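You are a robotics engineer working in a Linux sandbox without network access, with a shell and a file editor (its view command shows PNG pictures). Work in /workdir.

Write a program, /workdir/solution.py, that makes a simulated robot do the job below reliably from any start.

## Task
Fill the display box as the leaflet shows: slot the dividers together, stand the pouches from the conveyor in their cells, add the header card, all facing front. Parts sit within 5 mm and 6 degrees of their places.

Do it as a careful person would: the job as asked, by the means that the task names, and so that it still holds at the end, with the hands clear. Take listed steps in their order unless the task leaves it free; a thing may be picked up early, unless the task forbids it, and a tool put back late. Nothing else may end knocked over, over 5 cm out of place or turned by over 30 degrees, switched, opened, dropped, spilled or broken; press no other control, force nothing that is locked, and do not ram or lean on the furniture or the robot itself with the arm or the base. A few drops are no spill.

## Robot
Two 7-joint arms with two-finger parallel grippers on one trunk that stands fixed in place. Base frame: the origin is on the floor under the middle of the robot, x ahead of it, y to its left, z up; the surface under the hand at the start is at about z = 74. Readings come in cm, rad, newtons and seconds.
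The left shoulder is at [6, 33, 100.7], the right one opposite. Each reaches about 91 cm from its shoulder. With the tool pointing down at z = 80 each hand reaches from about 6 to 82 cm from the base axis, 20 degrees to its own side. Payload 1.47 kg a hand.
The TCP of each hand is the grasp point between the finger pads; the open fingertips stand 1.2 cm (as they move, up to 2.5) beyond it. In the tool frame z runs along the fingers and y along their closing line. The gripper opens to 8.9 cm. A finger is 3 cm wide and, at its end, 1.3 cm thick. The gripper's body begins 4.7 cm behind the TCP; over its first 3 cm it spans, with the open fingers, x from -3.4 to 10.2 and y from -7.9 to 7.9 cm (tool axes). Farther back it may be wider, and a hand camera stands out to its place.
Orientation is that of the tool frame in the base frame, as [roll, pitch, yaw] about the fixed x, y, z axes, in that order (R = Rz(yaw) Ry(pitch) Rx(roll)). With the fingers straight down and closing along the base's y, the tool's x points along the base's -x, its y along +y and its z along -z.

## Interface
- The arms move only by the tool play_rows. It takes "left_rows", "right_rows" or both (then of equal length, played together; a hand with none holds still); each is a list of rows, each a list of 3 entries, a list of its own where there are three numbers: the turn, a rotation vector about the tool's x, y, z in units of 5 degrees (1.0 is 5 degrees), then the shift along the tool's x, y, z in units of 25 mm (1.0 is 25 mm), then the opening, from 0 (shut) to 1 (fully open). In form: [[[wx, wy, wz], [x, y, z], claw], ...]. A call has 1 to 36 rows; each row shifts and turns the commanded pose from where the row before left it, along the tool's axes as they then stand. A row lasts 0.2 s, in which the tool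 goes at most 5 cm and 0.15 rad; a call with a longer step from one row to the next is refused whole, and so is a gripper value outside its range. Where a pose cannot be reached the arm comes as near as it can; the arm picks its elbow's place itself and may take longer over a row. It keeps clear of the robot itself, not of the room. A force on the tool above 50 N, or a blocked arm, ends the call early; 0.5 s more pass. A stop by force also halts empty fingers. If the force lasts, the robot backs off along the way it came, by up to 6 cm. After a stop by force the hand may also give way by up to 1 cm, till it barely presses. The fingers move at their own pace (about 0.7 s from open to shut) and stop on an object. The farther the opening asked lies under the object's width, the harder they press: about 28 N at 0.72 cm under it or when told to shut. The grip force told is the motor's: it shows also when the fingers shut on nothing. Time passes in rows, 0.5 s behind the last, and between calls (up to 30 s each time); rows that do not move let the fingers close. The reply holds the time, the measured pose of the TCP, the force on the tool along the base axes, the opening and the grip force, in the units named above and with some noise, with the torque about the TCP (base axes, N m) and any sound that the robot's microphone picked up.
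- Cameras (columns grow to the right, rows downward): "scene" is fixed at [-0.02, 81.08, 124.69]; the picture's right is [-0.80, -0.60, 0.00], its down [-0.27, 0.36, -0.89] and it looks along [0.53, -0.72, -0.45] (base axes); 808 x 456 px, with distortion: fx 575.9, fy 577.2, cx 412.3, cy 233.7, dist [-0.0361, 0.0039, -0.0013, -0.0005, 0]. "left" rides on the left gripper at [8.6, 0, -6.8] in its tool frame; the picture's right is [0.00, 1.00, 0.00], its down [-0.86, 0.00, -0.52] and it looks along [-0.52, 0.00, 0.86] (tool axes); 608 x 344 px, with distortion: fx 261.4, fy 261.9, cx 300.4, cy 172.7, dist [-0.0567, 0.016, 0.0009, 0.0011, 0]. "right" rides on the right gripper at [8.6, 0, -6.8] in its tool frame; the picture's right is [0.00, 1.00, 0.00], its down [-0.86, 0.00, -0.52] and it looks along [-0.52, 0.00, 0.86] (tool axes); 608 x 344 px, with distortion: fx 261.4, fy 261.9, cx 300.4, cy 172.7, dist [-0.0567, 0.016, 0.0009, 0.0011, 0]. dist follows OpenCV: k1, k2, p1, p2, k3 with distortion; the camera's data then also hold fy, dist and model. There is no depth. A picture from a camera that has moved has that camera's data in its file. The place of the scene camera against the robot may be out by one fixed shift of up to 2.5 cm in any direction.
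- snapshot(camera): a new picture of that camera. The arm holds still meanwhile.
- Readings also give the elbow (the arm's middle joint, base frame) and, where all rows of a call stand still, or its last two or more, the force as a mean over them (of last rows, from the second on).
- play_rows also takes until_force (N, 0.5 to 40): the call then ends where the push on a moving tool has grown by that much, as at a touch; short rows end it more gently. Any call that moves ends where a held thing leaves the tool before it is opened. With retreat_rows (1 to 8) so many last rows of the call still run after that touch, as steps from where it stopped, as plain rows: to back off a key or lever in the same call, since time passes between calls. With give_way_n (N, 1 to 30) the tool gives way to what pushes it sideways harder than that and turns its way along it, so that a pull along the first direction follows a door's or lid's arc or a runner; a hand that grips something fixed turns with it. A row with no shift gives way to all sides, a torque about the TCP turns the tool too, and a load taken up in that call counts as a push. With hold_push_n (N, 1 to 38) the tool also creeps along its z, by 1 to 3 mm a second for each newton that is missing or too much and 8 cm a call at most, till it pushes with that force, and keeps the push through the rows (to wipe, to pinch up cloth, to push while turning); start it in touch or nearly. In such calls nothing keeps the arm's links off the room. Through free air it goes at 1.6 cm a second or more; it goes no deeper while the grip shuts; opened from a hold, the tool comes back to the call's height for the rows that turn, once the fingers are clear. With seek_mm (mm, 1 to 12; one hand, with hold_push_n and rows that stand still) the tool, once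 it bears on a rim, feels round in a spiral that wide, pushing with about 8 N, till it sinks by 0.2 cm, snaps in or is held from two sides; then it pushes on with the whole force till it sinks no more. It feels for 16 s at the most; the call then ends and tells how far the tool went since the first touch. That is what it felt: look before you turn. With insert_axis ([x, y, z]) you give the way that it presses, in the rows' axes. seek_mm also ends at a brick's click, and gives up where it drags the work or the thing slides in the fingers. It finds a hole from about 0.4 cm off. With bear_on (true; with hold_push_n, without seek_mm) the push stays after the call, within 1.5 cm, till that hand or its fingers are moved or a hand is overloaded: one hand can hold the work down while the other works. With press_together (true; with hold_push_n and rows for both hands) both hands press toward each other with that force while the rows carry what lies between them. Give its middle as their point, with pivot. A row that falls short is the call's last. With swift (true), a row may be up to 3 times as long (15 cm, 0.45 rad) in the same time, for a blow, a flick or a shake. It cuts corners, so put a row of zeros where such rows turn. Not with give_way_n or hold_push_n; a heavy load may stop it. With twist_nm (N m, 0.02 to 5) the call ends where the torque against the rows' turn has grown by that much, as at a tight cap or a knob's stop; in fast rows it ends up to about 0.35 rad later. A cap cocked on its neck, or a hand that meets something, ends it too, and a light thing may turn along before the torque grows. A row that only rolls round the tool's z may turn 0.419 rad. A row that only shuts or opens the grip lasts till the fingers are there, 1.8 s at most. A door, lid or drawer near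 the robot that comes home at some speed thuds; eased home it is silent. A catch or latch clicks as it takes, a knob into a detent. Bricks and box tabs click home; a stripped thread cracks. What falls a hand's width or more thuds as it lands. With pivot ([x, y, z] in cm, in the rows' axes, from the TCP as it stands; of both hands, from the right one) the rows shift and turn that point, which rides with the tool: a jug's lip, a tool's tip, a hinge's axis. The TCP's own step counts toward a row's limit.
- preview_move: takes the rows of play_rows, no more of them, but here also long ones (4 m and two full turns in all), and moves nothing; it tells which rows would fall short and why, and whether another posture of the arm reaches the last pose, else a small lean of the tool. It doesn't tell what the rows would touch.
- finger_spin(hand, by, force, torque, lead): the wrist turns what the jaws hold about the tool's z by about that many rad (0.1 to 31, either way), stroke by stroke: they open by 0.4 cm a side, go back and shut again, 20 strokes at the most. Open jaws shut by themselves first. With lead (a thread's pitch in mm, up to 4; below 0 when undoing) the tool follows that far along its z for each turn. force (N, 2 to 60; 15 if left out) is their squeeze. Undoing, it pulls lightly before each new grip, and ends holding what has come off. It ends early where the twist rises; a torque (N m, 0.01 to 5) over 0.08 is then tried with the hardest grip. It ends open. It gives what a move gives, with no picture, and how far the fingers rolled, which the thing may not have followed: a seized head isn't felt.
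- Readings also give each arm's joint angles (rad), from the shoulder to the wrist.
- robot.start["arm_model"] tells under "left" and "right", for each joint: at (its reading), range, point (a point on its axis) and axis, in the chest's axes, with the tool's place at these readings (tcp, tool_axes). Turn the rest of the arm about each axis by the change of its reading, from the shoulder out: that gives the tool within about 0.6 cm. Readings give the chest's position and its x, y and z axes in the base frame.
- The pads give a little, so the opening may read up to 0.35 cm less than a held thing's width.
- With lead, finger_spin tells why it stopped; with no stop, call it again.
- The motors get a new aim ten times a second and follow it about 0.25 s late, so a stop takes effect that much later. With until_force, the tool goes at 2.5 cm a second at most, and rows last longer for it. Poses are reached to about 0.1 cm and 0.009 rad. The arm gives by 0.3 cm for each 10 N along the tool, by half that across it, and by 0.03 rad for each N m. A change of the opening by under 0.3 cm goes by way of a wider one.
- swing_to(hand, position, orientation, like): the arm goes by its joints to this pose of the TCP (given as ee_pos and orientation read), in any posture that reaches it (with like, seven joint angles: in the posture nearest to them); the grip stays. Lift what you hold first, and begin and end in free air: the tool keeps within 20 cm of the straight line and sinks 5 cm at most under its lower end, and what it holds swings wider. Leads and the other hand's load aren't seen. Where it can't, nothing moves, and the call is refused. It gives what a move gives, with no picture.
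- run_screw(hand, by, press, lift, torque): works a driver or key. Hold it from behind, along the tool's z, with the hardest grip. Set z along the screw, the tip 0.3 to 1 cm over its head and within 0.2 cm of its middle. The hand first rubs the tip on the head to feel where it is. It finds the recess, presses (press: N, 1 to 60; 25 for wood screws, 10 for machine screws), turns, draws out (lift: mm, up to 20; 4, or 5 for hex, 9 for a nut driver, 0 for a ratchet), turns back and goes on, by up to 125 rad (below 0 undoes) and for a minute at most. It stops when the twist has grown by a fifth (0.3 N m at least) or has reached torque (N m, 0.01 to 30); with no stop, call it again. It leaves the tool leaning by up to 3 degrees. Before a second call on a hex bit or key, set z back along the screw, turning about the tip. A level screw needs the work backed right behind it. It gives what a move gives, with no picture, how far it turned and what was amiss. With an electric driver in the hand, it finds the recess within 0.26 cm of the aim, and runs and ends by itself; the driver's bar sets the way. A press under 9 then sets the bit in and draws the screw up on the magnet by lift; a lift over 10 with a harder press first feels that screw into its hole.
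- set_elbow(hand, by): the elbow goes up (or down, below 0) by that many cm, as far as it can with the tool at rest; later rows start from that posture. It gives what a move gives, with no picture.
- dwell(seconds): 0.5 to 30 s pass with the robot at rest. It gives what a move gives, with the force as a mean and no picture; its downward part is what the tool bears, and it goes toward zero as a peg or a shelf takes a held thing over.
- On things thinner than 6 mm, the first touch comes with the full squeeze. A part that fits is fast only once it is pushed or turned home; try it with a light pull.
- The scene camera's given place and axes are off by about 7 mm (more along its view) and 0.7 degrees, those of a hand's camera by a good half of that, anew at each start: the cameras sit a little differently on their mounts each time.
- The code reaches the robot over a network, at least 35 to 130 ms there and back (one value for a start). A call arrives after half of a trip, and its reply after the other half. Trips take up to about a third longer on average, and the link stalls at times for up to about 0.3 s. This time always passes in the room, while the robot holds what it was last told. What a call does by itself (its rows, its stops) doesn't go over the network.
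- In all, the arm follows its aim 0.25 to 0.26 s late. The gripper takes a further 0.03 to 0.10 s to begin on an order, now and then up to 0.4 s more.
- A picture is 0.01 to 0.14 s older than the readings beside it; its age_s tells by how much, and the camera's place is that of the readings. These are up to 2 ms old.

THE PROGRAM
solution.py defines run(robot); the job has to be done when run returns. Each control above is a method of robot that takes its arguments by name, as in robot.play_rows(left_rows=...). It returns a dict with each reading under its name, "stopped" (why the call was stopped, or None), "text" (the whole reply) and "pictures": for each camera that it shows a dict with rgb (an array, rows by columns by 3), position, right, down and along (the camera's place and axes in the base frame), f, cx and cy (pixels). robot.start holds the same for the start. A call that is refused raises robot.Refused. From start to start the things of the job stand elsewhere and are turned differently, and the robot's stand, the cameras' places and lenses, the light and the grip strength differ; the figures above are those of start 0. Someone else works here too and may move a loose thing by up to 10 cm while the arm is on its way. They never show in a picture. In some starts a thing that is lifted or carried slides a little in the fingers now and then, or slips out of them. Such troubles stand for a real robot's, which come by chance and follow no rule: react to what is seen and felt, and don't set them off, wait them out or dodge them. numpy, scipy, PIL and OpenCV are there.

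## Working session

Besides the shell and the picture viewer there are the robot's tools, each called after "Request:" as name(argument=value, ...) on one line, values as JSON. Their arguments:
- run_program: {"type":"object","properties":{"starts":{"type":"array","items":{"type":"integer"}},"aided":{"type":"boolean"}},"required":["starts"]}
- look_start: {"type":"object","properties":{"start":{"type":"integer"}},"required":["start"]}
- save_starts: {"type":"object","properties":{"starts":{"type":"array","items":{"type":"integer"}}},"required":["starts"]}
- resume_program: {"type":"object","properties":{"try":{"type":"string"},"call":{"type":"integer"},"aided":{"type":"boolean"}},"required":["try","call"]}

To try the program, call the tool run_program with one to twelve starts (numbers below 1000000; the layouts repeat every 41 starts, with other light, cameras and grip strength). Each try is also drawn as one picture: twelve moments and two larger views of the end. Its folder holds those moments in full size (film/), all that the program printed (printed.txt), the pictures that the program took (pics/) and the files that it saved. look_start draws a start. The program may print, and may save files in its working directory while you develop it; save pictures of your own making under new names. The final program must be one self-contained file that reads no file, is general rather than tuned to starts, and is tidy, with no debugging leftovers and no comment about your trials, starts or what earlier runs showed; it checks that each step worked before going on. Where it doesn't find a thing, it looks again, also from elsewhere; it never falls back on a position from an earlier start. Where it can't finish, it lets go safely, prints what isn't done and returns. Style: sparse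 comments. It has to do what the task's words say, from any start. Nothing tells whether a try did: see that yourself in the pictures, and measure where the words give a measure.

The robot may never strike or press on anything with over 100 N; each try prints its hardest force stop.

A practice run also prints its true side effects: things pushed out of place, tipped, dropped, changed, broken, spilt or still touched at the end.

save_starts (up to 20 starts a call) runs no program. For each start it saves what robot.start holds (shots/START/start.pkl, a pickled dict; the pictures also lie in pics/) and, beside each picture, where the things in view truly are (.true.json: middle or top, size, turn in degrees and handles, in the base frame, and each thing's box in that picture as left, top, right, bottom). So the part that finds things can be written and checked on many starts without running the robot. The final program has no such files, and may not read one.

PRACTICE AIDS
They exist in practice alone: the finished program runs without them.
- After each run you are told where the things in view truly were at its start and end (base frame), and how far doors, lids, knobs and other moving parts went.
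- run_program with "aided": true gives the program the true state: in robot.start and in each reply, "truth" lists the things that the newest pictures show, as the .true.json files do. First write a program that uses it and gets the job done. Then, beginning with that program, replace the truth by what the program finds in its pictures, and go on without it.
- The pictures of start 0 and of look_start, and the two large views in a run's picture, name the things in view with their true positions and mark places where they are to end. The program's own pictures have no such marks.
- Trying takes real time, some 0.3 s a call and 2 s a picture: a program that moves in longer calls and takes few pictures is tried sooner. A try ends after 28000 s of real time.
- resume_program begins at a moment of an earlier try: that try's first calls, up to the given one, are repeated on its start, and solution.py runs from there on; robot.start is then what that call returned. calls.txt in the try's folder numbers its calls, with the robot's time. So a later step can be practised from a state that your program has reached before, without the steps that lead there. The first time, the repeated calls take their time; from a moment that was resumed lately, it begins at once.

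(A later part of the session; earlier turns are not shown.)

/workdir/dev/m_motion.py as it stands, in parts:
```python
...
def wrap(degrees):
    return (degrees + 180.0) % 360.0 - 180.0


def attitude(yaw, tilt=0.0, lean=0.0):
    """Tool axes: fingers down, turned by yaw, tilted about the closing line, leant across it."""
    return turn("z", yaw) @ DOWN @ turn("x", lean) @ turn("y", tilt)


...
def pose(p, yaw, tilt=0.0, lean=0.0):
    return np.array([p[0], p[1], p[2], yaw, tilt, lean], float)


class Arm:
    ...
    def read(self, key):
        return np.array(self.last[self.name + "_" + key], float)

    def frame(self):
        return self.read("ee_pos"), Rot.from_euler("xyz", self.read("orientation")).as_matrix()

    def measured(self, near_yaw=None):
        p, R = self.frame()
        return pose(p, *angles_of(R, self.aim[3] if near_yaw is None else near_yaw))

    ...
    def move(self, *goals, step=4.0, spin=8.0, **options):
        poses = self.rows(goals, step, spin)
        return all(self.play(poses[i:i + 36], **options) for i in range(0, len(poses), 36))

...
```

```bash
cd /workdir/dev; cat > aided.py <<'E'

def reach(arm,P):
    R=attitude(*P[3:]); z=R[:,2]; base=P[:3]-24.7*z; d=arm.shoulder-base
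    u=d-z*(d@z); u/=np.linalg.norm(u)
    roll=np.degrees(np.arctan2(np.cross(-u,R[:,0])@-z,-u@R[:,0]))
    flat=P[3]-180-np.degrees(np.arctan2(P[1]-arm.shoulder[1],P[0]-arm.shoulder[0]))
    return 64.9-np.linalg.norm(d-7.6*u), flat+wrap(roll-flat)

def run(robot):
    L,R=Arm(robot,'left'),Arm(robot,'right')
    A={'left':L,'right':R}
    st={'truth':robot.start['truth'],'held':None}
    def things(n): return [t for t in st['truth'] if n in t['name']]
    def mv(a,tag,*g,**k):
        ok=a.move(*g,**k); st['truth']=a.last['truth']; log(a,tag,ok); return ok
    def log(a,tag,ok=True):
        s=''
        if st['held']:
            p,Rt=a.frame(); c=[t for t in things(st['held'])]
            if c:
                t=min(c,key=lambda t:np.linalg.norm(np.array(t['centre'])-p-Rt[:,2]*5))
                s=f"rel {np.round(Rt.T@(np.array(t['centre'])-p),1).tolist()} at {t['centre']} yaw {t['yaw']} tilt {t['tilt']}"
        l=a.last;n=a.name
        extra=[x for x in l['text'].split('\n') if not x.startswith(('left','right','chest','time','stopped'))]
        print(f"{l['time']:6.1f} {n[0]} {tag:6s}",np.round(a.measured(),1).tolist(),'w',l[n+'_width'],l[n+'_gripper_force'],'J7 %.0f/%.0f m %.1f'%(np.degrees(l[n+'_joint angles'][6]),reach(a,a.aim)[1],reach(a,a.aim)[0]),s,'' if ok else ('STOP '+str(l['stopped'])[:150]),extra or '')
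    def settle(a,g):
        for i in range(2):
            e=a.measured()-g
            if np.abs(e[:3]).max()>0.1: a.move(a.aim-0.8*e)
    def sink(a,g,zs,f=12):
        g=g.copy(); z0=g[2]
        for z in zs:
            e=a.measured()-g; t=a.aim-0.6*e; t[2]=z0+z; g[2]=z0+z
            ok=a.move(t,step=0.5,until_force=f)
            if not ok: break
        st['truth']=a.last['truth']; log(a,'sunk',ok); print('        sunk by',round(z0-a.measured()[2],2),'of',-zs[-1])
    def park(a):
        s=1 if a is L else -1
        m=a.aim.copy(); m[2]=max(m[2],106); m[0]=min(m[0],50)
        a.move(m,pose([38,s*55,110],180+s*30))
    def grip(a,w,name):
        a.grip(w); st['truth']=a.last['truth']; st['held']=name; log(a,'grip')
    b=things('display box')[0]['centre']; X,Y=b[0]-0.42,b[1]
    park(R)
    for k,(x,gx) in enumerate([(X-5.5,X+2.35),(X,X-2.35)]):
        L.claw=2/8.9
        mv(L,'over',pose([x,Y+30.5,106],90),pose([x,Y+30.5,83],90))
        g=pose([x,Y+30.5,80.8],90); mv(L,'down',g,step=1,until_force=5); settle(L,g)
        grip(L,0,'long')
        mv(L,'up',pose([x,Y+30.5,88.5],90),step=1.5)
        g=pose([gx,Y,87.2],90)
        mv(L,'carry',pose([x,Y+5,88.5],90),pose([gx,Y,88.5],90),g,step=2.5)
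        sink(L,g,[-.3,-.7,-1.1,-1.5,-2,-2.6,-4,-5.5,-7.3])
        grip(L,2.0,None)
        mv(L,'up',pose([gx,Y,100],90))
    park(L)
    for k,(x,gy) in enumerate([(X-3,Y+3.95),(X+3,Y-3.95)]):
        R.claw=2/8.9
        mv(R,'over',pose([x,Y-27,100],270),pose([x,Y-27,83],270))
        g=pose([x,Y-27,80.8],270); mv(R,'down',g,step=1,until_force=5); settle(R,g)
        grip(R,0,'short')
        mv(R,'up',pose([x,Y-27,88.5],270),step=1.5)
        g=pose([X,gy,87.2],360)
        mv(R,'carry',pose([X,Y-16,88.5],360),pose([X,gy,88.5],360),g,step=2.5)
        sink(R,g,[-.3,-.7,-1.1,-1.5,-2,-2.6,-4,-5.5,-7.3])
        grip(R,2.0,None)
        mv(R,'up',pose([X,gy,100],360))
    cur=R
    col=[1,0,2,2,0,1,0,1,2]
    P=sorted(things('pouch'),key=lambda t:-t['centre'][1])
    print('pouches',[(t['centre'],t['yaw']) for t in P])
    for i in ([2,1,0,3,4,5,6,7,8] if len(P)==9 else []):
        t=min(things('pouch'),key=lambda t:np.linalg.norm(np.array(t['centre'])-P[i]['centre']))
        cell=np.array([X+4.7-4.7*(i//3),Y+7.9-7.9*col[i],85.3])
        for attempt in range(3):
            top=np.array(t['centre'])+[0,0,5.5]; dy=wrap(t['yaw']+90); best=None
            for a in (L,R):
                for end in (90,270):
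                    for d in (dy,dy-360,dy+360):
                        for tilt in range(-30,31,5):
                            def at(p,yaw): return pose(p+[0,0,-1.6+0.02*abs(tilt)]-2.5*attitude(yaw,tilt)[:,2],yaw,tilt)
                            ps=[at(top,end+d),at(top+[0,0,2],end+d),at(top+[-4,0,7],end+d),at(cell+[0,0,12.5],end)]
                            r=np.array([reach(a,p) for p in ps])
                            c=abs(tilt)*0.1+abs(d)*.003+3*max(0,4-r[:,0].min())+0.3*max(0,abs(r[:,1]).max()-150)
                            if best is None or c<best[0]: best=(c,a,ps,end,r,tilt)
            c,a,ps,end,r,tilt=best; print('plan',i,a.name,round(c,1),end,tilt,r.round(1).T.tolist())
            if a is not cur: park(cur); cur=a
            a.claw=3.5/8.9
            up=lambda p,h:p+[0,0,h,0,0,0]
            m=ps[2].copy(); m[2]=100
            mv(a,'over',up(a.aim,100-a.aim[2]) if a.aim[2]<100 else a.aim,m,up(ps[0],3.5))
            t2=min([u for u in things('pouch')],key=lambda u:np.linalg.norm(np.array(u['centre'])-t['centre']))
            if t2['centre']==t['centre']: break
            print('MOVED',t,t2); t=t2
        mv(a,'down',ps[0],step=1,until_force=5); settle(a,ps[0])
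        grip(a,0,'pouch')
        mv(a,'up',ps[1],step=1)
        m=ps[1].copy()
        if top[1]>Y+13: m[1]=Y+13; m[0]-=2; m[2]+=2; mv(a,'side',m,step=2.5)
        m=m+[-5,0,4,0,0,0]; mv(a,'out',m,step=2.5)
        g=up(ps[3],-5)
        mv(a,'carry',ps[3],step=2.5); mv(a,'hover',g,step=2.5)
        sink(a,g,[-.5,-1.5,-3,-5.5,-8],5)
        grip(a,2.2,None)
        mv(a,'up',up(ps[3],-3))
    if cur is R: park(R)
    L.claw=3/8.9
    h=things('header')[0]['centre']; x=h[0]+0.35
    mv(L,'over',pose([x,Y+30.5,104],90))
    g=pose([x,Y+30.5,92.3],90); mv(L,'down',g,step=1,until_force=5); settle(L,g)
    grip(L,0,'header')
    mv(L,'up',pose([x,Y+30.5,104.5],90),step=1.5)
    g=pose([X+7.35,Y,100],90)
    mv(L,'carry',pose([X+7.35,Y+30.5,104.5],90),pose([X+7.35,Y,104.5],90),g,step=2.5)
    sink(L,g,[-.3,-.7,-1.1,-1.5,-2,-2.6,-3.2,-4,-5.5,-8.5])
    grip(L,2.0,None)
    mv(L,'up',pose([X+7,Y,103],90)); park(L)
    print('END',X,Y,[(t['name'][:5],np.round(np.array(t['centre'])-[X,Y,0],1).tolist(),t['yaw'],t['tilt']) for t in L.last['truth']])
E
cat m_motion.py aided.py > ../solution.py
```

```text
(no output)
```

Request:
run_program(starts=[0,1,2,3], aided=true)

```text
start 0: the program ran to its end; ended at 378 s after 230 calls; force stops 0; side effects: none; picture: runs/008_start0/film.png
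truly, at the start (base frame, cm): long divider strip middle [31.5, 35.5, 77.5], turned -90.0 degrees; short divider strip middle [34.0, -22.0, 77.6], turned -90.0 degrees; long divider strip middle [37.0, 35.5, 77.5], turned -90.0 degrees; short divider strip middle [40.0, -22.0, 77.6], turned -90.0 degrees; header card middle [42.9, 35.5, 83.8], turned -90.0 degrees; mini pouch middle [55.0, 44.3, 85.5], turned -106.0 degrees; mini pouch middle [54.7, 34.6, 85.5], turned -90.0 degrees; mini pouch middle [54.8, 22.5, 85.5], turned -82.0 degrees; mini pouch middle [54.9, 12.7, 85.5], turned -87.0 degrees; mini pouch middle [53.7, 3.6, 85.5], turned 39.0 degrees; mini pouch middle [55.0, -6.5, 85.5], turned -97.0 degrees; mini pouch middle [54.8, -17.5, 85.5], turned -87.0 degrees; mini pouch middle [54.9, -29.1, 85.5], turned -87.0 degrees; mini pouch middle [53.6, -45.4, 85.5], turned -109.0 degrees; display box middle [37.4, 5.0, 77.7], turned -90.0 degrees; display leaflet middle [77.4, 0.0, 96.3], turned -90.0 degrees
truly, at the end (base frame, cm): long divider strip middle [39.3, 5.0, 77.1], turned -90.0 degrees; short divider strip middle [37.0, 9.0, 77.2], turned 0.0 degrees; long divider strip middle [34.6, 5.0, 77.1], turned -90.0 degrees; short divider strip middle [36.8, 1.0, 77.1], turned 0.0 degrees; header card middle [44.4, 5.0, 83.4], turned -90.0 degrees; mini pouch middle [41.7, 5.0, 79.9], turned -90.0 degrees; mini pouch middle [41.6, 12.8, 79.9], turned -90.0 degrees; mini pouch middle [41.8, -2.9, 79.9], turned -90.0 degrees; mini pouch middle [37.0, -2.9, 79.9], turned -90.0 degrees; mini pouch middle [37.0, 12.9, 79.9], turned -90.0 degrees; mini pouch middle [37.0, 5.2, 79.9], turned -90.0 degrees; mini pouch middle [32.3, 12.9, 79.9], turned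 -90.0 degrees; mini pouch middle [32.3, 5.1, 79.9], turned -90.0 degrees; mini pouch middle [37.4, -42.8, 75.2], turned -118.0 degrees
0.0 22.9 J7 95/-93 m 22.1 rel [0.1, 10.8, 21.6] at [38.4, -42.0, 76.4] yaw -112.0 tilt 88  
 326.4 r carry  [48.2, -44.2, 98.1, 71.5, 0.1, 0.1] w 0.0 22.6 J7 96/-94 m 22.7 rel [2.0, 10.8, 22.9] at [37.4, -42.8, 75.2] yaw -118.0 tilt 99 STOP stopped in row 2 (right hand): the held thing left the tool; the commanded pose is now the measured one 
 330.5 r hover  [32.4, -3.1, 93.7, 89.8, 0.2, -0.1] w 0.0 22.7 J7 136/-139 m 28.0 rel [-0.2, -4.6, 13.8] at [37.0, -2.9, 79.9] yaw -90.0 tilt 0  
 337.5 r sunk   [32.3, -2.9, 85.8, 90.0, -0.0, -0.1] w 0.0 22.9 J7 138/-139 m 31.1 rel [-0.0, -4.7, 5.9] at [37.0, -2.9, 79.9] yaw -90.0 tilt 0  
        sunk by 7.94 of 8
 338.5 r grip   [32.3, -2.9, 85.8, 90.0, -0.0, -0.1] w 2.21 0.1 J7 138/-139 m 31.1   
 339.6 r up     [32.3, -3.1, 95.8, 89.9, -0.1, -0.0] w 2.21 0.1 J7 135/-139 m 27.0   
 347.2 l over   [43.5, 35.1, 104.2, 89.9, 0.1, -0.3] w 3.01 0.1 J7 -87/-94 m 24.0   
 352.5 l down   [43.5, 35.1, 92.5, 90.0, 0.2, -0.3] w 3.01 0.0 J7 -88/-94 m 30.9   
 354.4 l grip   [43.2, 35.4, 92.4, 90.0, -0.1, -1.0] w 0.34 25.0 J7 -88/-94 m 31.2 rel [-0.1, 0.2, 8.6] at [42.9, 35.5, 83.8] yaw -90.0 tilt 3  
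 356.8 l up     [43.5, 35.2, 104.8, 90.1, 0.2, -0.1] w 0.28 24.7 J7 -88/-94 m 23.6 rel [-0.1, -0.0, 8.6] at [43.5, 35.2, 96.2] yaw -90.0 tilt 0  
 360.5 l carry  [44.4, 4.5, 100.3, 90.0, 0.2, -0.1] w 0.28 24.8 J7 -54/-54 m 18.4 rel [-0.1, -0.0, 8.5] at [44.4, 4.6, 91.8] yaw -90.0 tilt 0  
 371.1 l sunk   [44.4, 5.1, 92.5, 89.9, 0.6, 0.0] w 0.29 25.3 J7 -54/-54 m 21.9 rel [0.0, 0.0, 9.1] at [44.4, 5.0, 83.4] yaw -90.0 tilt 0 STOP stopped in row 7 (left hand): the force on the tool changed by as much as was asked; the commanded pose now lies on the row's line, as far along as th 
        sunk by 7.51 of 8.5
 372.2 l grip   [44.2, 5.0, 92.5, 89.9, -0.2, -0.0] w 2.02 0.1 J7 -53/-54 m 21.9   
 373.4 l up     [43.8, 5.0, 103.0, 90.4, -0.7, -0.1] w 2.02 0.0 J7 -53/-54 m 17.0   
END 36.98 5.0 [('long ', [2.3, 0.0, 77.1], -90.0, 0), ('short', [0.0, 4.0, 77.2], 0.0, 2), ('long ', [-2.4, 0.0, 77.1], -90.0, 0), ('short', [-0.2, -4.0, 77.1], 0.0, 0), ('heade', [7.4, 0.0, 83.4], -90.0, 0), ('mini ', [4.7, 0.0, 79.9], -90.0, 0), ('mini ', [4.6, 7.8, 79.9], -90.0, 0), ('mini ', [4.8, -7.9, 79.9], -90.0, 0), ('mini ', [0.0, -7.9, 79.9], -90.0, 0), ('mini ', [0.0, 7.9, 79.9], -90.0, 0), ('mini ', [0.0, 0.2, 79.9], -90.0, 0), ('mini ', [-4.7, 7.9, 79.9], -90.0, 0), ('mini ', [-4.7, 0.1, 79.9], -90.0, 0), ('mini ', [0.4, -47.8, 75.2], -118.0, 99)]

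start 1: the program ran to its end; ended at 389 s after 231 calls; force stops 0; side effects: none; picture: runs/008_start1/film.png
truly, at the start (base frame, cm): long divider strip middle [36.5, 45.5, 77.5], turned -90.0 degrees; short divider strip middle [39.0, -12.0, 77.6], turned -90.0 degrees; long divider strip middle [42.0, 45.5, 77.5], turned -90.0 degrees; short divider strip middle [45.0, -12.0, 77.6], turned -90.0 degrees; header card middle [47.9, 45.5, 83.8], turned -90.0 degrees; mini pouch middle [59.5, 54.6, 85.5], turned -100.0 degrees; mini pouch middle [59.5, 43.0, 85.5], turned -95.0 degrees; mini pouch middle [59.4, 31.8, 85.5], turned -83.0 degrees; mini pouch middle [58.1, 23.2, 85.5], turned 180.0 degrees; mini pouch middle [60.0, 13.6, 85.5], turned -89.0 degrees; mini pouch middle [59.8, 2.5, 85.5], turned -92.0 degrees; mini pouch middle [59.5, -6.5, 85.5], turned -94.0 degrees; mini pouch middle [60.1, -21.3, 85.5], turned 126.0 degrees; mini pouch middle [60.5, -34.7, 85.5], turned 60.0 degrees; display box middle [42.4, 15.0, 77.7], turned -90.0 degrees; display leaflet middle [82.4, 10.0, 96.3], turned -90.0 degrees
truly, at the end (base frame, cm): long divider strip middle [44.3, 15.1, 77.1], turned -90.0 degrees; short divider strip middle [41.9, 19.0, 77.1], turned 0.0 degrees; long divider strip middle [39.6, 15.0, 77.1], turned -90.0 degrees; short divider strip middle [42.0, 11.1, 77.1], turned 0.0 degrees; header card middle [49.3, 15.0, 83.4], turned -90.0 degrees; mini pouch middle [46.6, 15.0, 79.9], turned -90.0 degrees; mini pouch middle [46.7, 22.9, 79.9], turned -90.0 degrees; mini pouch middle [46.7, 6.9, 79.9], turned -90.0 degrees; mini pouch middle [42.0, 7.1, 79.9], turned -90.0 degrees; mini pouch middle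 [59.8, 13.6, 85.5], turned -88.0 degrees; mini pouch middle [41.9, 15.1, 79.9], turned -90.0 degrees; mini pouch middle [37.3, 22.9, 79.9], turned -90.0 degrees; mini pouch middle [46.3, -3.4, 79.5], turned -162.0 degrees; mini pouch middle [37.2, 7.1, 79.9], turned -90.0 degrees; nut pouch middle [18.8, -87.5, 92.8], turned -87.0 degrees
0 tilt 0  
 334.5 r out    [55.5, -35.1, 98.0, 239.8, 0.0, -0.2] w 0.28 24.9 J7 -62/62 m 17.6 rel [0.0, 0.0, 6.4] at [55.6, -35.1, 91.6] yaw 60.0 tilt 0  
 338.9 r carry  [37.4, 6.7, 98.6, 89.8, 0.1, -0.0] w 0.28 24.4 J7 145/-142 m 16.1 rel [0.1, 0.0, 6.4] at [37.4, 6.6, 92.2] yaw -90.0 tilt 0  
 339.9 r hover  [37.5, 6.8, 93.5, 89.8, 0.1, -0.0] w 0.28 24.7 J7 146/-142 m 18.2 rel [0.1, -0.0, 6.4] at [37.5, 6.7, 87.1] yaw -90.0 tilt 0  
 347.2 r sunk   [37.3, 7.2, 86.3, 89.8, 0.1, -0.0] w 0.28 24.5 J7 149/-142 m 20.3 rel [0.1, -0.0, 6.4] at [37.3, 7.1, 79.9] yaw -90.0 tilt 0 STOP stopped in row 6 (right hand): the force on the tool changed by as much as was asked; the commanded pose now lies on the row's line, as far along as t 
        sunk by 7.42 of 8
 348.1 r grip   [37.3, 7.2, 86.3, 89.8, 0.1, -0.0] w 2.22 0.1 J7 149/-142 m 20.3   
 349.3 r up     [37.3, 7.0, 95.6, 90.3, -0.2, 0.3] w 2.22 0.0 J7 145/-142 m 17.4   
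 358.2 l over   [48.4, 45.5, 103.8, 90.1, 0.4, -0.2] w 2.99 0.0 J7 -105/-106 m 18.8   
 363.5 l down   [48.3, 45.4, 92.1, 90.3, 0.5, -0.2] w 2.99 0.2 J7 -106/-106 m 24.8   
 365.4 l grip   [48.3, 45.5, 92.3, 89.9, -0.2, -1.1] w 0.35 25.0 J7 -105/-107 m 24.7 rel [-0.0, 0.3, 8.5] at [47.9, 45.5, 83.8] yaw -90.0 tilt 3  
 367.8 l up     [48.4, 45.5, 104.4, 90.4, 0.1, -0.4] w 0.26 25.0 J7 -104/-106 m 18.5 rel [0.0, -0.0, 8.5] at [48.3, 45.5, 95.9] yaw -90.0 tilt 0  
 371.6 l carry  [49.4, 14.9, 100.0, 90.1, 0.4, -0.1] w 0.26 24.7 J7 -68/-67 m 18.8 rel [-0.1, 0.0, 8.5] at [49.4, 14.9, 91.5] yaw -90.0 tilt 1  
 382.4 l sunk   [49.3, 15.0, 91.9, 89.9, -0.2, 0.1] w 0.27 24.7 J7 -67/-68 m 22.7 rel [-0.0, -0.0, 8.5] at [49.3, 15.0, 83.4] yaw -90.0 tilt 0  
        sunk by 8.12 of 8.5
 383.8 l grip   [49.3, 15.0, 91.9, 89.9, -0.2, 0.0] w 2.0 0.0 J7 -67/-68 m 22.7   
 385.0 l up     [49.1, 15.1, 103.1, 90.0, 0.1, -0.1] w 2.0 0.0 J7 -68/-67 m 17.5   
END 41.98 15.0 [('long ', [2.3, 0.1, 77.1], -90.0, 0), ('short', [-0.1, 4.0, 77.1], 0.0, 0), ('long ', [-2.4, 0.0, 77.1], -90.0, 0), ('short', [0.0, -3.9, 77.1], 0.0, 0), ('heade', [7.3, 0.0, 83.4], -90.0, 0), ('mini ', [4.6, 0.0, 79.9], -90.0, 0), ('mini ', [4.7, 7.9, 79.9], -90.0, 0), ('mini ', [4.7, -8.1, 79.9], -90.0, 0), ('mini ', [0.0, -7.9, 79.9], -90.0, 0), ('mini ', [17.8, -1.4, 85.5], -88.0, 0), ('mini ', [-0.1, 0.1, 79.9], -90.0, 0), ('mini ', [-4.7, 7.9, 79.9], -90.0, 0), ('mini ', [4.3, -18.4, 79.5], -162.0, 0), ('mini ', [-4.8, -7.9, 79.9], -90.0, 0), ('nut p', [-23.2, -102.5, 92.8], -87.0, 0)]

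start 2: the program ran to its end; ended at 374 s after 229 calls; force stops 0; side effects: none; picture: runs/008_start2/film.png
truly, at the start (base frame, cm): long divider strip middle [41.5, 35.5, 77.5], turned -90.0 degrees; short divider strip middle [44.0, -22.0, 77.6], turned -90.0 degrees; long divider strip middle [47.0, 35.5, 77.5], turned -90.0 degrees; short divider strip middle [50.0, -22.0, 77.6], turned -90.0 degrees; header card middle [52.9, 35.5, 83.8], turned -90.0 degrees; mini pouch middle [64.9, 45.3, 85.5], turned -94.0 degrees; mini pouch middle [64.6, 33.7, 85.5], turned -96.0 degrees; mini pouch middle [65.2, 24.5, 85.5], turned -85.0 degrees; mini pouch middle [64.7, 12.8, 85.5], turned -99.0 degrees; mini pouch middle [65.6, 2.7, 85.5], turned -91.0 degrees; mini pouch middle [65.0, -6.5, 85.5], turned -97.0 degrees; mini pouch middle [64.7, -18.9, 85.5], turned -95.0 degrees; mini pouch middle [66.6, -28.2, 85.5], turned 84.0 degrees; mini pouch middle [67.9, -36.5, 85.5], turned 174.0 degrees; display box middle [47.4, 5.0, 77.7], turned -90.0 degrees; display leaflet middle [86.8, 0.7, 96.3], turned -91.0 degrees
truly, at the end (base frame, cm): long divider strip middle [49.2, 5.0, 77.1], turned -90.0 degrees; short divider strip middle [46.9, 9.0, 77.1], turned 0.0 degrees; long divider strip middle [44.5, 5.0, 77.1], turned -90.0 degrees; short divider strip middle [46.9, 1.0, 77.1], turned 0.0 degrees; header card middle [54.3, 4.9, 83.4], turned -90.0 degrees; mini pouch middle [51.7, 5.0, 79.9], turned -90.0 degrees; mini pouch middle [51.6, 12.9, 79.9], turned -90.0 degrees; mini pouch middle [51.6, -2.9, 79.9], turned -90.0 degrees; mini pouch middle [47.0, -2.9, 79.9], turned -90.0 degrees; mini pouch middle [47.0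, 12.9, 79.9], turned -90.0 degrees; mini pouch middle [47.0, 5.0, 79.9], turned -90.0 degrees; mini pouch middle [42.3, 12.9, 79.9], turned -90.0 degrees; mini pouch middle [42.3, 5.2, 79.9], turned -90.0 degrees; mini pouch middle [42.2, -2.9, 79.9], turned -90.0 degrees
/-3 m 7.6 rel [-0.0, -0.0, 6.4] at [67.9, -36.5, 87.5] yaw 174.0 tilt 0  
 322.4 r out    [63.0, -36.6, 97.9, 174.0, -0.4, -0.1] w 0.26 24.3 J7 4/-2 m 10.9 rel [-0.0, -0.0, 6.4] at [63.0, -36.6, 91.5] yaw 174.0 tilt 0  
 326.1 r carry  [42.3, -3.0, 98.7, 270.0, -0.2, 0.4] w 0.26 24.4 J7 -50/50 m 19.3 rel [0.0, 0.0, 6.4] at [42.3, -3.0, 92.3] yaw -90.0 tilt 0  
 327.1 r hover  [42.3, -2.9, 93.8, 269.9, -0.1, 0.3] w 0.26 24.2 J7 -49/50 m 21.6 rel [-0.1, -0.0, 6.4] at [42.3, -3.0, 87.4] yaw -90.0 tilt 0  
 334.2 r sunk   [42.2, -2.9, 86.3, 270.3, 0.2, 0.1] w 0.26 24.3 J7 -47/51 m 24.1 rel [-0.0, -0.0, 6.4] at [42.2, -2.9, 79.9] yaw -90.0 tilt 0 STOP stopped in row 6 (right hand): the force on the tool changed by as much as was asked; the commanded pose now lies on the row's line, as far along as t 
        sunk by 7.38 of 8
 335.1 r grip   [42.2, -2.9, 86.3, 270.3, 0.2, 0.1] w 2.18 0.0 J7 -47/51 m 24.1   
 336.4 r up     [42.2, -2.7, 95.8, 269.9, 0.1, -0.1] w 2.18 0.0 J7 -50/50 m 20.7   
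 344.1 l over   [53.3, 35.4, 103.7, 89.9, 0.3, 0.4] w 3.03 0.1 J7 -55/-93 m 16.2   
 349.4 l down   [53.3, 35.3, 92.1, 89.9, 0.4, 0.4] w 3.03 0.0 J7 -51/-93 m 21.9   
 351.1 l grip   [53.2, 35.4, 92.2, 89.9, -0.1, -1.2] w 0.32 24.6 J7 -52/-93 m 21.6 rel [-0.1, 0.1, 8.4] at [52.9, 35.5, 83.8] yaw -90.0 tilt 3  
 353.4 l up     [53.3, 35.3, 104.2, 89.8, 0.2, 0.2] w 0.27 25.0 J7 -56/-93 m 15.9 rel [-0.0, -0.1, 8.4] at [53.4, 35.3, 95.8] yaw -90.0 tilt 0  
 357.2 l carry  [54.2, 4.8, 100.0, 89.8, 0.3, 0.2] w 0.27 24.7 J7 -31/-60 m 11.0 rel [-0.0, 0.0, 8.4] at [54.2, 4.8, 91.6] yaw -90.0 tilt 0  
 367.3 l sunk   [54.3, 4.8, 91.8, 89.9, 0.0, 0.1] w 0.32 25.0 J7 -28/-60 m 13.9 rel [-0.0, 0.0, 8.4] at [54.3, 4.8, 83.4] yaw -90.0 tilt 0  
        sunk by 8.2 of 8.5
 369.1 l grip   [54.3, 4.8, 91.8, 89.9, -0.1, 0.1] w 1.98 0.2 J7 -28/-60 m 13.9   
 370.2 l up     [53.8, 4.9, 103.1, 89.9, 0.2, 0.4] w 1.98 0.0 J7 -32/-60 m 9.9   
END 46.98 5.0 [('long ', [2.2, 0.0, 77.1], -90.0, 0), ('short', [-0.1, 4.0, 77.1], 0.0, 0), ('long ', [-2.5, 0.0, 77.1], -90.0, 0), ('short', [-0.1, -4.0, 77.1], 0.0, 0), ('heade', [7.3, -0.1, 83.4], -90.0, 0), ('mini ', [4.7, 0.0, 79.9], -90.0, 0), ('mini ', [4.6, 7.9, 79.9], -90.0, 0), ('mini ', [4.6, -7.9, 79.9], -90.0, 0), ('mini ', [0.0, -7.9, 79.9], -90.0, 0), ('mini ', [0.0, 7.9, 79.9], -90.0, 0), ('mini ', [0.0, 0.0, 79.9], -90.0, 0), ('mini ', [-4.7, 7.9, 79.9], -90.0, 0), ('mini ', [-4.7, 0.2, 79.9], -90.0, 0), ('mini ', [-4.8, -7.9, 79.9], -90.0, 0)]

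start 3: the program ran to its end; ended at 394 s after 229 calls; force stops 0; side effects: none; picture: runs/008_start3/film.png
truly, at the start (base frame, cm): long divider strip middle [46.5, 45.5, 77.5], turned -90.0 degrees; short divider strip middle [49.0, -12.0, 77.6], turned -90.0 degrees; long divider strip middle [52.0, 45.5, 77.5], turned -90.0 degrees; short divider strip middle [55.0, -12.0, 77.6], turned -90.0 degrees; header card middle [57.9, 45.5, 83.8], turned -90.0 degrees; mini pouch middle [70.4, 53.5, 85.5], turned -102.0 degrees; mini pouch middle [69.9, 44.2, 85.5], turned -97.0 degrees; mini pouch middle [69.4, 34.8, 85.5], turned -81.0 degrees; mini pouch middle [69.9, 24.7, 85.5], turned -88.0 degrees; mini pouch middle [69.1, 14.3, 85.5], turned 108.0 degrees; mini pouch middle [68.6, 2.5, 85.5], turned -77.0 degrees; mini pouch middle [70.0, -6.5, 85.5], turned -90.0 degrees; mini pouch middle [69.7, -15.5, 85.5], turned -84.0 degrees; mini pouch middle [71.1, -33.0, 85.5], turned -81.0 degrees; display box middle [52.4, 15.0, 77.7], turned -90.0 degrees
truly, at the end (base frame, cm): long divider strip middle [54.4, 15.0, 77.1], turned -90.0 degrees; short divider strip middle [49.0, -12.0, 77.6], turned -90.0 degrees; long divider strip middle [49.7, 15.0, 77.1], turned -90.0 degrees; short divider strip middle [52.1, 11.0, 77.1], turned 0.0 degrees; header card middle [59.6, 15.0, 83.4], turned -90.0 degrees; mini pouch middle [56.7, 15.0, 79.9], turned -90.0 degrees; mini pouch middle [56.7, 22.9, 79.9], turned -90.0 degrees; mini pouch middle [56.6, 7.2, 79.9], turned -90.0 degrees; mini pouch middle [52.0, 7.2, 79.9], turned -90.0 degrees; mini pouch middle [52.0, 22.9, 79.9], turned -90.0 degrees; mini pouch middle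 [52.0, 15.0, 79.9], turned -90.0 degrees; mini pouch middle [47.2, 22.9, 79.9], turned -90.0 degrees; mini pouch middle [47.2, 14.9, 79.9], turned -90.0 degrees; mini pouch middle [47.3, 7.1, 79.9], turned -90.0 degrees; nut pouch middle [28.8, -87.5, 92.8], turned -87.0 degrees; nut pouch middle [10.8, -87.5, 92.8], turned -93.0 degrees
8.8, 90.0, -0.3, -0.1] w 0.23 25.1 J7 136/-134 m 10.0 rel [0.0, -0.0, 6.4] at [47.2, 7.1, 92.4] yaw -90.0 tilt 0  
 341.7 r hover  [47.3, 7.1, 93.7, 90.0, -0.3, -0.1] w 0.23 24.5 J7 136/-134 m 11.9 rel [0.0, -0.0, 6.4] at [47.3, 7.1, 87.3] yaw -90.0 tilt 0  
 349.1 r sunk   [47.3, 7.2, 86.3, 90.0, 0.0, 0.0] w 0.23 24.4 J7 136/-134 m 13.8 rel [0.1, 0.0, 6.4] at [47.3, 7.1, 79.9] yaw -90.0 tilt 0 STOP stopped in row 6 (right hand): the force on the tool changed by as much as was asked; the commanded pose now lies on the row's line, as far along as t 
        sunk by 7.39 of 8
 350.1 r grip   [47.3, 7.2, 86.3, 89.9, 0.0, 0.0] w 2.19 0.0 J7 136/-134 m 13.8   
 351.2 r up     [47.2, 7.1, 95.8, 89.9, -0.1, 0.0] w 2.19 0.0 J7 136/-134 m 11.2   
 360.0 l over   [58.6, 45.7, 103.7, 89.8, 0.1, -0.0] w 2.99 0.0 J7 -98/-103 m 10.9   
 365.3 l down   [58.4, 45.6, 92.1, 89.8, 0.1, -0.1] w 2.99 0.1 J7 -96/-103 m 15.9   
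 367.2 l grip   [58.2, 45.6, 92.2, 89.9, 0.1, -1.0] w 0.32 24.8 J7 -96/-103 m 16.0 rel [0.1, 0.2, 8.4] at [57.8, 45.5, 83.8] yaw -90.0 tilt 2  
 369.8 l up     [58.5, 45.6, 104.2, 89.8, 0.1, -0.0] w 0.3 24.5 J7 -98/-103 m 10.6 rel [-0.0, 0.1, 8.5] at [58.4, 45.6, 95.7] yaw -90.0 tilt 0  
 374.4 l carry  [59.5, 15.0, 100.0, 89.8, 0.4, -0.1] w 0.3 25.0 J7 -62/-71 m 10.6 rel [0.0, -0.0, 9.1] at [59.5, 14.9, 90.9] yaw -90.0 tilt 0  
 386.9 l sunk   [59.4, 15.0, 92.5, 89.9, 0.0, 0.1] w 0.3 24.8 J7 -60/-72 m 13.5 rel [0.0, 0.1, 9.1] at [59.4, 15.0, 83.4] yaw -90.0 tilt 0 STOP stopped in row 7 (left hand): the force on the tool changed by as much as was asked; the commanded pose now lies on the row's line, as far along as th 
        sunk by 7.53 of 8.5
 388.1 l grip   [59.3, 15.0, 92.4, 89.9, 0.0, 0.1] w 2.0 0.1 J7 -60/-72 m 13.5   
 389.4 l up     [58.8, 15.0, 103.0, 90.3, 0.2, 0.0] w 2.0 0.0 J7 -62/-71 m 9.5   
END 51.98 15.0 [('long ', [2.4, 0.0, 77.1], -90.0, 0), ('short', [-3.0, -27.0, 77.6], -90.0, 0), ('long ', [-2.3, 0.0, 77.1], -90.0, 0), ('short', [0.1, -4.0, 77.1], 0.0, 0), ('heade', [7.6, 0.0, 83.4], -90.0, 1), ('mini ', [4.7, 0.0, 79.9], -90.0, 0), ('mini ', [4.7, 7.9, 79.9], -90.0, 0), ('mini ', [4.6, -7.8, 79.9], -90.0, 0), ('mini ', [0.0, -7.8, 79.9], -90.0, 0), ('mini ', [0.0, 7.9, 79.9], -90.0, 0), ('mini ', [0.0, 0.0, 79.9], -90.0, 0), ('mini ', [-4.8, 7.9, 79.9], -90.0, 0), ('mini ', [-4.8, -0.1, 79.9], -90.0, 0), ('mini ', [-4.7, -7.9, 79.9], -90.0, 0), ('nut p', [-23.2, -102.5, 92.8], -87.0, 0), ('nut p', [-41.2, -102.5, 92.8], -93.0, 0)]
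```

```bash
cd /workdir; ls runs; for R in $(ls -d runs/* | tail -4); do echo == $R; grep -E 'STOP|MOVED|END|\[.[a-z]|plan|sunk by' $R/printed.txt | grep -v "sunk  .*as much as was asked" | sed 's/, /,/g' | cut -c1-700 | tr -s ' ' ; done | head -150
```

```text
004_start0
005_start0
006_start0
007_start0
008_start0
008_start1
008_start2
008_start3
== runs/008_start0
 sunk by 6.87 of 7.3
 sunk by 6.91 of 7.3
 sunk by 6.82 of 7.3
 sunk by 6.71 of 7.3
plan 2 left 0.0 90 0 [[19.7,18.9,20.2,16.3],[-69.9,-69.9,-68.8,-44.9]]
 sunk by 7.36 of 8
plan 1 left 0.0 90 0 [[20.8,20.0,21.3,24.5],[-91.9,-91.9,-92.1,-60.6]]
 sunk by 7.38 of 8
plan 0 left 0.0 90 0 [[19.3,18.6,19.8,20.8],[-119.0,-119.0,-120.1,-51.9]]
 sunk by 7.39 of 8
plan 3 left 0.0 90 0 [[16.8,16.1,17.3,19.1],[-64.5,-64.5,-62.7,-40.8]]
 sunk by 7.4 of 8
plan 4 left 0.4 90 0 [[13.9,13.3,14.3,27.8],[70.6,70.6,72.9,-57.1]]
 sunk by 7.4 of 8
plan 5 left 0.0 90 0 [[7.3,6.7,7.8,23.9],[-58.2,-58.2,-55.8,-47.9]]
 sunk by 7.4 of 8
plan 6 right 0.0 270 0 [[18.5,17.7,19.0,14.2],[75.4,75.4,73.9,29.8]]
 sunk by 7.36 of 8
plan 7 right 0.0 90 0 [[20.5,19.7,21.0,20.1],[-91.6,-91.6,-92.0,-145.3]]
 sunk by 7.41 of 8
plan 8 right 0.1 90 0 [[20.4,19.6,20.8,25.4],[-94.4,-94.4,-93.2,-138.9]]
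 326.4 r carry [48.2,-44.2,98.1,71.5,0.1,0.1] w 0.0 22.6 J7 96/-94 m 22.7 rel [2.0,10.8,22.9] at [37.4,-42.8,75.2] yaw -118.0 tilt 99 STOP stopped in row 2 (right hand): the held thing left the tool; the commanded pose is now the measured one 
 sunk by 7.94 of 8
 sunk by 7.51 of 8.5
END 36.98 5.0 [('long ',[2.3,0.0,77.1],-90.0,0),('short',[0.0,4.0,77.2],0.0,2),('long ',[-2.4,0.0,77.1],-90.0,0),('short',[-0.2,-4.0,77.1],0.0,0),('heade',[7.4,0.0,83.4],-90.0,0),('mini ',[4.7,0.0,79.9],-90.0,0),('mini ',[4.6,7.8,79.9],-90.0,0),('mini ',[4.8,-7.9,79.9],-90.0,0),('mini ',[0.0,-7.9,79.9],-90.0,0),('mini ',[0.0,7.9,79.9],-90.0,0),('mini ',[0.0,0.2,79.9],-90.0,0),('mini ',[-4.7,7.9,79.9],-90.0,0),('mini ',[-4.7,0.1,79.9],-90.0,0),('mini ',[0.4,-47.8,75.2],-118.0,99)]
== runs/008_start1
 sunk by 6.75 of 7.3
 sunk by 6.81 of 7.3
 sunk by 6.72 of 7.3
 sunk by 6.82 of 7.3
plan 2 left 0.0 90 0 [[16.4,15.7,17.2,18.4],[-81.7,-81.7,-81.6,-57.5]]
 sunk by 7.4 of 8
plan 1 left 0.0 90 0 [[15.5,14.8,16.3,23.8],[-105.6,-105.6,-106.4,-76.0]]
 sunk by 7.38 of 8
plan 0 left 0.0 90 0 [[12.3,11.7,13.2,21.6],[-122.0,-122.0,-123.6,-66.1]]
 sunk by 7.07 of 8
plan 3 left 0.3 270 0 [[16.8,16.1,17.5,21.7],[10.7,10.7,11.5,125.8]]
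 sunk by 7.32 of 8
plan 4 left 0.0 90 0 [[12.6,12.0,13.5,27.5],[-69.2,-69.2,-67.8,-74.3]]
 228.2 l out [57.4,13.5,96.3,90.9,0.1,0.1] w 0.0 22.6 J7 -68/-68 m 13.4 rel [-0.1,-2.4,10.8] at [59.8,13.6,85.5] yaw -88.0 tilt 0 STOP stopped in row 3 (left hand): the held thing left the tool; the commanded pose is now the measured one 
 sunk by 8.33 of 8
plan 5 left 0.0 90 0 [[8.4,7.8,9.2,25.1],[-62.4,-62.4,-60.5,-63.4]]
 sunk by 7.42 of 8
plan 6 right 0.0 270 0 [[10.4,9.8,11.2,4.1],[59.7,59.7,57.9,29.2]]
 sunk by 6.73 of 8
plan 7 right 0.4 270 0 [[14.6,13.9,15.4,10.3],[-66.2,-66.2,-67.1,33.1]]
 310.2 r carry [41.9,5.2,98.4,231.0,-0.1,-0.0] w 0.0 22.6 J7 -2/4 m 14.8 rel [1.6,-1.1,18.5] at [42.1,7.1,79.9] yaw -90.0 tilt 0 STOP stopped in row 15 (right hand): the held thing left the tool; the commanded pose is now the measured one ['heard: thud']
 sunk by 8.0 of 8
plan 8 right 0.5 90 0 [[15.4,14.7,16.2,16.1],[61.8,61.8,62.0,-142.0]]
 sunk by 7.42 of 8
 sunk by 8.12 of 8.5
END 41.98 15.0 [('long ',[2.3,0.1,77.1],-90.0,0),('short',[-0.1,4.0,77.1],0.0,0),('long ',[-2.4,0.0,77.1],-90.0,0),('short',[0.0,-3.9,77.1],0.0,0),('heade',[7.3,0.0,83.4],-90.0,0),('mini ',[4.6,0.0,79.9],-90.0,0),('mini ',[4.7,7.9,79.9],-90.0,0),('mini ',[4.7,-8.1,79.9],-90.0,0),('mini ',[0.0,-7.9,79.9],-90.0,0),('mini ',[17.8,-1.4,85.5],-88.0,0),('mini ',[-0.1,0.1,79.9],-90.0,0),('mini ',[-4.7,7.9,79.9],-90.0,0),('mini ',[4.3,-18.4,79.5],-162.0,0),('mini ',[-4.8,-7.9,79.9],-90.0,0),('nut p',[-23.2,-102.5,92.8],-87.0,0)]
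== runs/008_start2
 sunk by 6.82 of 7.3
 sunk by 6.82 of 7.3
 sunk by 6.86 of 7.3
 sunk by 6.82 of 7.3
plan 2 left 0.0 90 0 [[10.3,9.7,11.5,9.5],[-76.8,-76.8,-76.3,-51.8]]
 sunk by 7.36 of 8
plan 1 left 0.0 90 0 [[11.5,10.8,12.6,16.9],[-96.7,-96.7,-96.7,-66.3]]
 sunk by 7.31 of 8
plan 0 left 0.0 90 0 [[10.0,9.4,11.1,13.6],[-105.8,-105.8,-106.6,-58.5]]
 sunk by 7.42 of 8
plan 3 left 0.0 90 0 [[8.2,7.6,9.3,12.8],[-80.0,-80.0,-78.7,-48.8]]
 sunk by 7.42 of 8
plan 4 left 0.5 90 5 [[4.6,4.0,5.8,21.6],[-64.9,-64.8,-62.8,-64.4]]
 sunk by 7.33 of 8
plan 5 right 0.0 90 0 [[5.6,5.1,6.7,11.5],[-121.2,-121.2,-122.7,-132.8]]
 sunk by 7.38 of 8
plan 6 right 0.0 90 0 [[9.8,9.2,10.9,9.2],[-108.5,-108.5,-109.5,-141.7]]
 sunk by 7.42 of 8
plan 7 right 0.5 90 0 [[9.4,8.8,10.6,14.6],[79.5,79.5,79.1,-136.3]]
 sunk by 7.38 of 8
plan 8 right 0.3 270 0 [[8.2,7.6,9.5,19.3],[-2.8,-2.8,-2.6,50.3]]
 sunk by 7.38 of 8
 sunk by 8.2 of 8.5
END 46.98 5.0 [('long ',[2.2,0.0,77.1],-90.0,0),('short',[-0.1,4.0,77.1],0.0,0),('long ',[-2.5,0.0,77.1],-90.0,0),('short',[-0.1,-4.0,77.1],0.0,0),('heade',[7.3,-0.1,83.4],-90.0,0),('mini ',[4.7,0.0,79.9],-90.0,0),('mini ',[4.6,7.9,79.9],-90.0,0),('mini ',[4.6,-7.9,79.9],-90.0,0),('mini ',[0.0,-7.9,79.9],-90.0,0),('mini ',[0.0,7.9,79.9],-90.0,0),('mini ',[0.0,0.0,79.9],-90.0,0),('mini ',[-4.7,7.9,79.9],-90.0,0),('mini ',[-4.7,0.2,79.9],-90.0,0),('mini ',[-4.8,-7.9,79.9],-90.0,0)]
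== runs/008_start3
 sunk by 6.88 of 7.3
 sunk by 6.88 of 7.3
 73.2 r up [48.8,-12.0,87.6,270.3,0.1,-0.1] w 0.0 22.5 J7 -63/64 m 23.2 rel [-0.0,0.1,10.0] at [49.0,-12.0,77.6] yaw -90.0 tilt 0 STOP stopped in row 6 (right hand): the held thing left the tool; the commanded pose is now the measured one 
 sunk by 7.48 of 7.3
 89.9 r up [51.8,18.8,96.5,359.9,-0.3,0.2] w 1.98 0.1 J7 -128/131 m 0.0 STOP None 
 sunk by 6.85 of 7.3
plan 2 left 0.0 90 0 [[6.9,6.3,8.2,10.6],[-82.6,-82.6,-82.7,-62.9]]
 sunk by 7.39 of 8
plan 1 left 0.0 90 0 [[5.5,4.9,6.9,15.3],[-107.0,-107.0,-107.6,-78.7]]
 sunk by 7.36 of 8
plan 0 left 1.0 90 -10 [[5.2,4.6,6.6,11.7],[-117.8,-118.1,-119.8,-70.0]]
 sunk by 7.37 of 8
plan 3 left 0.0 90 0 [[5.6,5.0,7.0,14.4],[-83.4,-83.4,-82.9,-60.6]]
 sunk by 7.33 of 8
plan 4 left 0.5 270 0 [[4.6,4.0,5.9,19.4],[-55.5,-55.5,-54.5,102.4]]
 sunk by 7.41 of 8
plan 5 left 1.5 90 15 [[5.3,4.8,6.7,19.8],[-53.9,-53.6,-51.2,-70.5]]
 sunk by 7.4 of 8
plan 6 right 2.0 90 -20 [[4.6,4.1,6.2,6.6],[-108.3,-108.9,-111.4,-141.1]]
 sunk by 7.34 of 8
plan 7 right 0.5 90 -5 [[4.7,4.1,6.1,6.6],[-98.5,-98.6,-100.0,-139.0]]
 sunk by 7.42 of 8
plan 8 right 0.0 90 0 [[5.2,4.7,6.7,10.0],[-81.0,-81.0,-81.0,-134.2]]
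 sunk by 7.39 of 8
 sunk by 7.53 of 8.5
END 51.98 15.0 [('long ',[2.4,0.0,77.1],-90.0,0),('short',[-3.0,-27.0,77.6],-90.0,0),('long ',[-2.3,0.0,77.1],-90.0,0),('short',[0.1,-4.0,77.1],0.0,0),('heade',[7.6,0.0,83.4],-90.0,1),('mini ',[4.7,0.0,79.9],-90.0,0),('mini ',[4.7,7.9,79.9],-90.0,0),('mini ',[4.6,-7.8,79.9],-90.0,0),('mini ',[0.0,-7.8,79.9],-90.0,0),('mini ',[0.0,7.9,79.9],-90.0,0),('mini ',[0.0,0.0,79.9],-90.0,0),('mini ',[-4.8,7.9,79.9],-90.0,0),('mini ',[-4.8,-0.1,79.9],-90.0,0),('mini ',[-4.7,-7.9,79.9],-90.0,0),('nut p',[-23.2,-102.5,92.8],-87.0,0),('nut p',[-41.2,-102.5,92.8],-93.0,0)]
```

```bash
cd /workdir; cat > dev/slides.py <<'E'
import sys,re
for R in sys.argv[1:]:
    print('==',R); prev=None; pl=None
    for l in open(R+'/printed.txt'):
        m=re.search(r'rel \[(.*?)\] at .*? yaw (\S+) tilt (\d+)',l)
        if not m: prev=None; continue
        r=[float(x) for x in m[1].split(',')]
        if prev and ' grip ' not in l and ' sunk ' not in l and (max(abs(a-b) for a,b in zip(r,prev))>0.35 or int(m[3])>3) and 'w 0.0 ' not in pl:
            f=lambda s:re.sub(r'J7.*? m \S+','',s.strip().replace(', ',','))[:150]
            print('  ',f(pl));print('->',f(l))
        prev=r; pl=l
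E
python3 dev/slides.py runs/008_start*; grep -B3 -A1 "326.4 r" runs/008_start0/printed.txt | cut -c1-170
```

```text
== runs/008_start0
   324.3 r up     [53.7,-45.3,93.9,71.2,0.1,0.1] w 0.2 24.1  rel [-0.1,0.0,6.5] at [53.7,-45.2,87.4] yaw -109.0 tilt 0
-> 325.4 r out    [48.6,-45.3,98.0,71.1,0.1,0.2] w 0.0 22.9  rel [0.1,10.8,21.6] at [38.4,-42.0,76.4] yaw -112.0 tilt 88
== runs/008_start1
   226.0 l grip   [60.0,13.7,91.9,90.8,-0.2,0.1] w 0.22 24.1  rel [0.1,0.0,6.4] at [60.0,13.6,85.5] yaw -89.0 tilt 0
-> 227.0 l up     [59.9,13.6,93.8,90.8,0.0,-0.4] w 0.28 0.0  rel [0.0,0.1,8.4] at [59.8,13.6,85.5] yaw -88.0 tilt 0
   227.0 l up     [59.9,13.6,93.8,90.8,0.0,-0.4] w 0.28 0.0  rel [0.0,0.1,8.4] at [59.8,13.6,85.5] yaw -88.0 tilt 0
-> 228.2 l out    [57.4,13.5,96.3,90.9,0.1,0.1] w 0.0 22.6  rel [-0.1,-2.4,10.8] at [59.8,13.6,85.5] yaw -88.0 tilt 0 STOP stopped in row 3 (left hand): 
   280.9 r out    [54.3,-6.6,98.3,265.5,0.4,-0.3] w 0.23 24.5  rel [-0.0,-0.0,6.4] at [54.3,-6.6,91.9] yaw -94.0 tilt 1
-> 284.7 r carry  [37.3,22.9,99.2,269.4,0.5,-0.2] w 0.23 24.8  rel [0.0,0.0,7.1] at [37.3,23.0,92.1] yaw -91.0 tilt 1
   306.7 r out    [55.1,-21.2,97.7,126.5,0.0,-0.0] w 0.23 24.2  rel [-0.0,-0.0,6.4] at [55.1,-21.2,91.3] yaw 126.0 tilt 0
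-> 310.2 r carry  [41.9,5.2,98.4,231.0,-0.1,-0.0] w 0.0 22.6  rel [1.6,-1.1,18.5] at [42.1,7.1,79.9] yaw -90.0 tilt 0 STOP stopped in row 15 (right hand)
== runs/008_start2
== runs/008_start3
   71.3 r grip   [48.9,-12.0,80.8,269.9,0.0,0.1] w 0.29 25.0  rel [0.0,-0.0,3.2] at [48.9,-12.0,77.6] yaw -90.0 tilt 0
-> 73.2 r up     [48.8,-12.0,87.6,270.3,0.1,-0.1] w 0.0 22.5  rel [-0.0,0.1,10.0] at [49.0,-12.0,77.6] yaw -90.0 tilt 0 STOP stopped in row 6 (right hand
   369.8 l up     [58.5,45.6,104.2,89.8,0.1,-0.0] w 0.3 24.5  rel [-0.0,0.1,8.5] at [58.4,45.6,95.7] yaw -90.0 tilt 0
-> 374.4 l carry  [59.5,15.0,100.0,89.8,0.4,-0.1] w 0.3 25.0  rel [0.0,-0.0,9.1] at [59.5,14.9,90.9] yaw -90.0 tilt 0
 323.1 r grip   [53.7, -45.4, 92.0, 71.1, 0.1, 0.1] w 0.2 24.5 J7 92/-94 m 20.4 rel [-0.1, -0.0, 6.5] at [53.7, -45.4, 85.5] yaw -109.0 tilt 0  
 324.3 r up     [53.7, -45.3, 93.9, 71.2, 0.1, 0.1] w 0.2 24.1 J7 92/-94 m 19.6 rel [-0.1, 0.0, 6.5] at [53.7, -45.2, 87.4] yaw -109.0 tilt 0  
 325.4 r out    [48.6, -45.3, 98.0, 71.1, 0.1, 0.2] w 0.0 22.9 J7 95/-93 m 22.1 rel [0.1, 10.8, 21.6] at [38.4, -42.0, 76.4] yaw -112.0 tilt 88  
 326.4 r carry  [48.2, -44.2, 98.1, 71.5, 0.1, 0.1] w 0.0 22.6 J7 96/-94 m 22.7 rel [2.0, 10.8, 22.9] at [37.4, -42.8, 75.2] yaw -118.0 tilt 99 STOP stopped in row 2 (rig
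 330.5 r hover  [32.4, -3.1, 93.7, 89.8, 0.2, -0.1] w 0.0 22.7 J7 136/-139 m 28.0 rel [-0.2, -4.6, 13.8] at [37.0, -2.9, 79.9] yaw -90.0 tilt 0  
```

```bash
cd /workdir/dev; python3 - <<'E'
s=open('aided.py').read()
s=s.replace("""    def mv(a,tag,*g,**k):
        ok=a.move(*g,**k); st['truth']=a.last['truth']; log(a,tag,ok); return ok
""","""    def mv(a,tag,*g,**k):
        if st['held']=='lost' : return False
        ok=a.move(*g,**k); st['truth']=a.last['truth']; log(a,tag,ok)
        if st['held'] and (a.read('width')<0.1 or a.read('gripper_force')<5):
            t=a.last['time']-st['t0']; a.last=robot.dwell(seconds=1.5); st['truth']=a.last['truth']
            print('SLIP',st['held'],tag,'after %.1f s'%t,np.round(a.measured(),1).tolist(),[ (u['centre'],u['yaw'],u['tilt']) for u in things(st['held']) if u not in st['before']])
            st['held']='lost'
        return ok
""")
s=s.replace("g=g.copy(); z0=g[2]\n","g=g.copy(); z0=g[2]\n        if st['held']=='lost': return\n")
s=s.replace("st['held']=name; log(a,'grip')","st['held']=name; log(a,'grip'); st['t0']=a.last['time']; st['before']=st['truth']")
s=s.replace("""        mv(L,'up',pose([gx,Y,100],90))""","""        mv(L,'up',L.aim*[1,1,0,1,1,1]+[0,0,100,0,0,0])""").replace("""        mv(R,'up',pose([X,gy,100],360))""","""        mv(R,'up',R.aim*[1,1,0,1,1,1]+[0,0,100,0,0,0])""").replace("mv(a,'up',up(ps[3],-3))","mv(a,'up',up(a.aim,max(0,96-a.aim[2])))").replace("mv(L,'up',pose([X+7,Y,103],90))","mv(L,'up',L.aim*[1,1,0,1,1,1]+[0,0,104,0,0,0])")
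s=s.replace("sink(L,g,[-.3,-.7,-1.1,-1.5,-2,-2.6,-4,-5.5,-7.3])","sink(L,g,[-.3,-1,-1.8,-2.6,-7.3])").replace("sink(R,g,[-.3,-.7,-1.1,-1.5,-2,-2.6,-4,-5.5,-7.3])","sink(R,g,[-.3,-1,-1.8,-2.6,-7.3])").replace("[-.5,-1.5,-3,-5.5,-8]","[-.5,-1.5,-8]").replace("[-.3,-.7,-1.1,-1.5,-2,-2.6,-3.2,-4,-5.5,-8.5]","[-.3,-1,-2,-3,-8.5]")
s=s[:s.index("    print('END'")]+"    print('\\n'*1+' '*2500)\n"
s=s.replace("    P=sorted(things('pouch')","    P=sorted(things('mini pouch')").replace("things('pouch')","things('mini pouch')")
open('aided2.py','w').write(s)
E
cat m_motion.py aided2.py > ../solution.py
```

```text
(no output)
```

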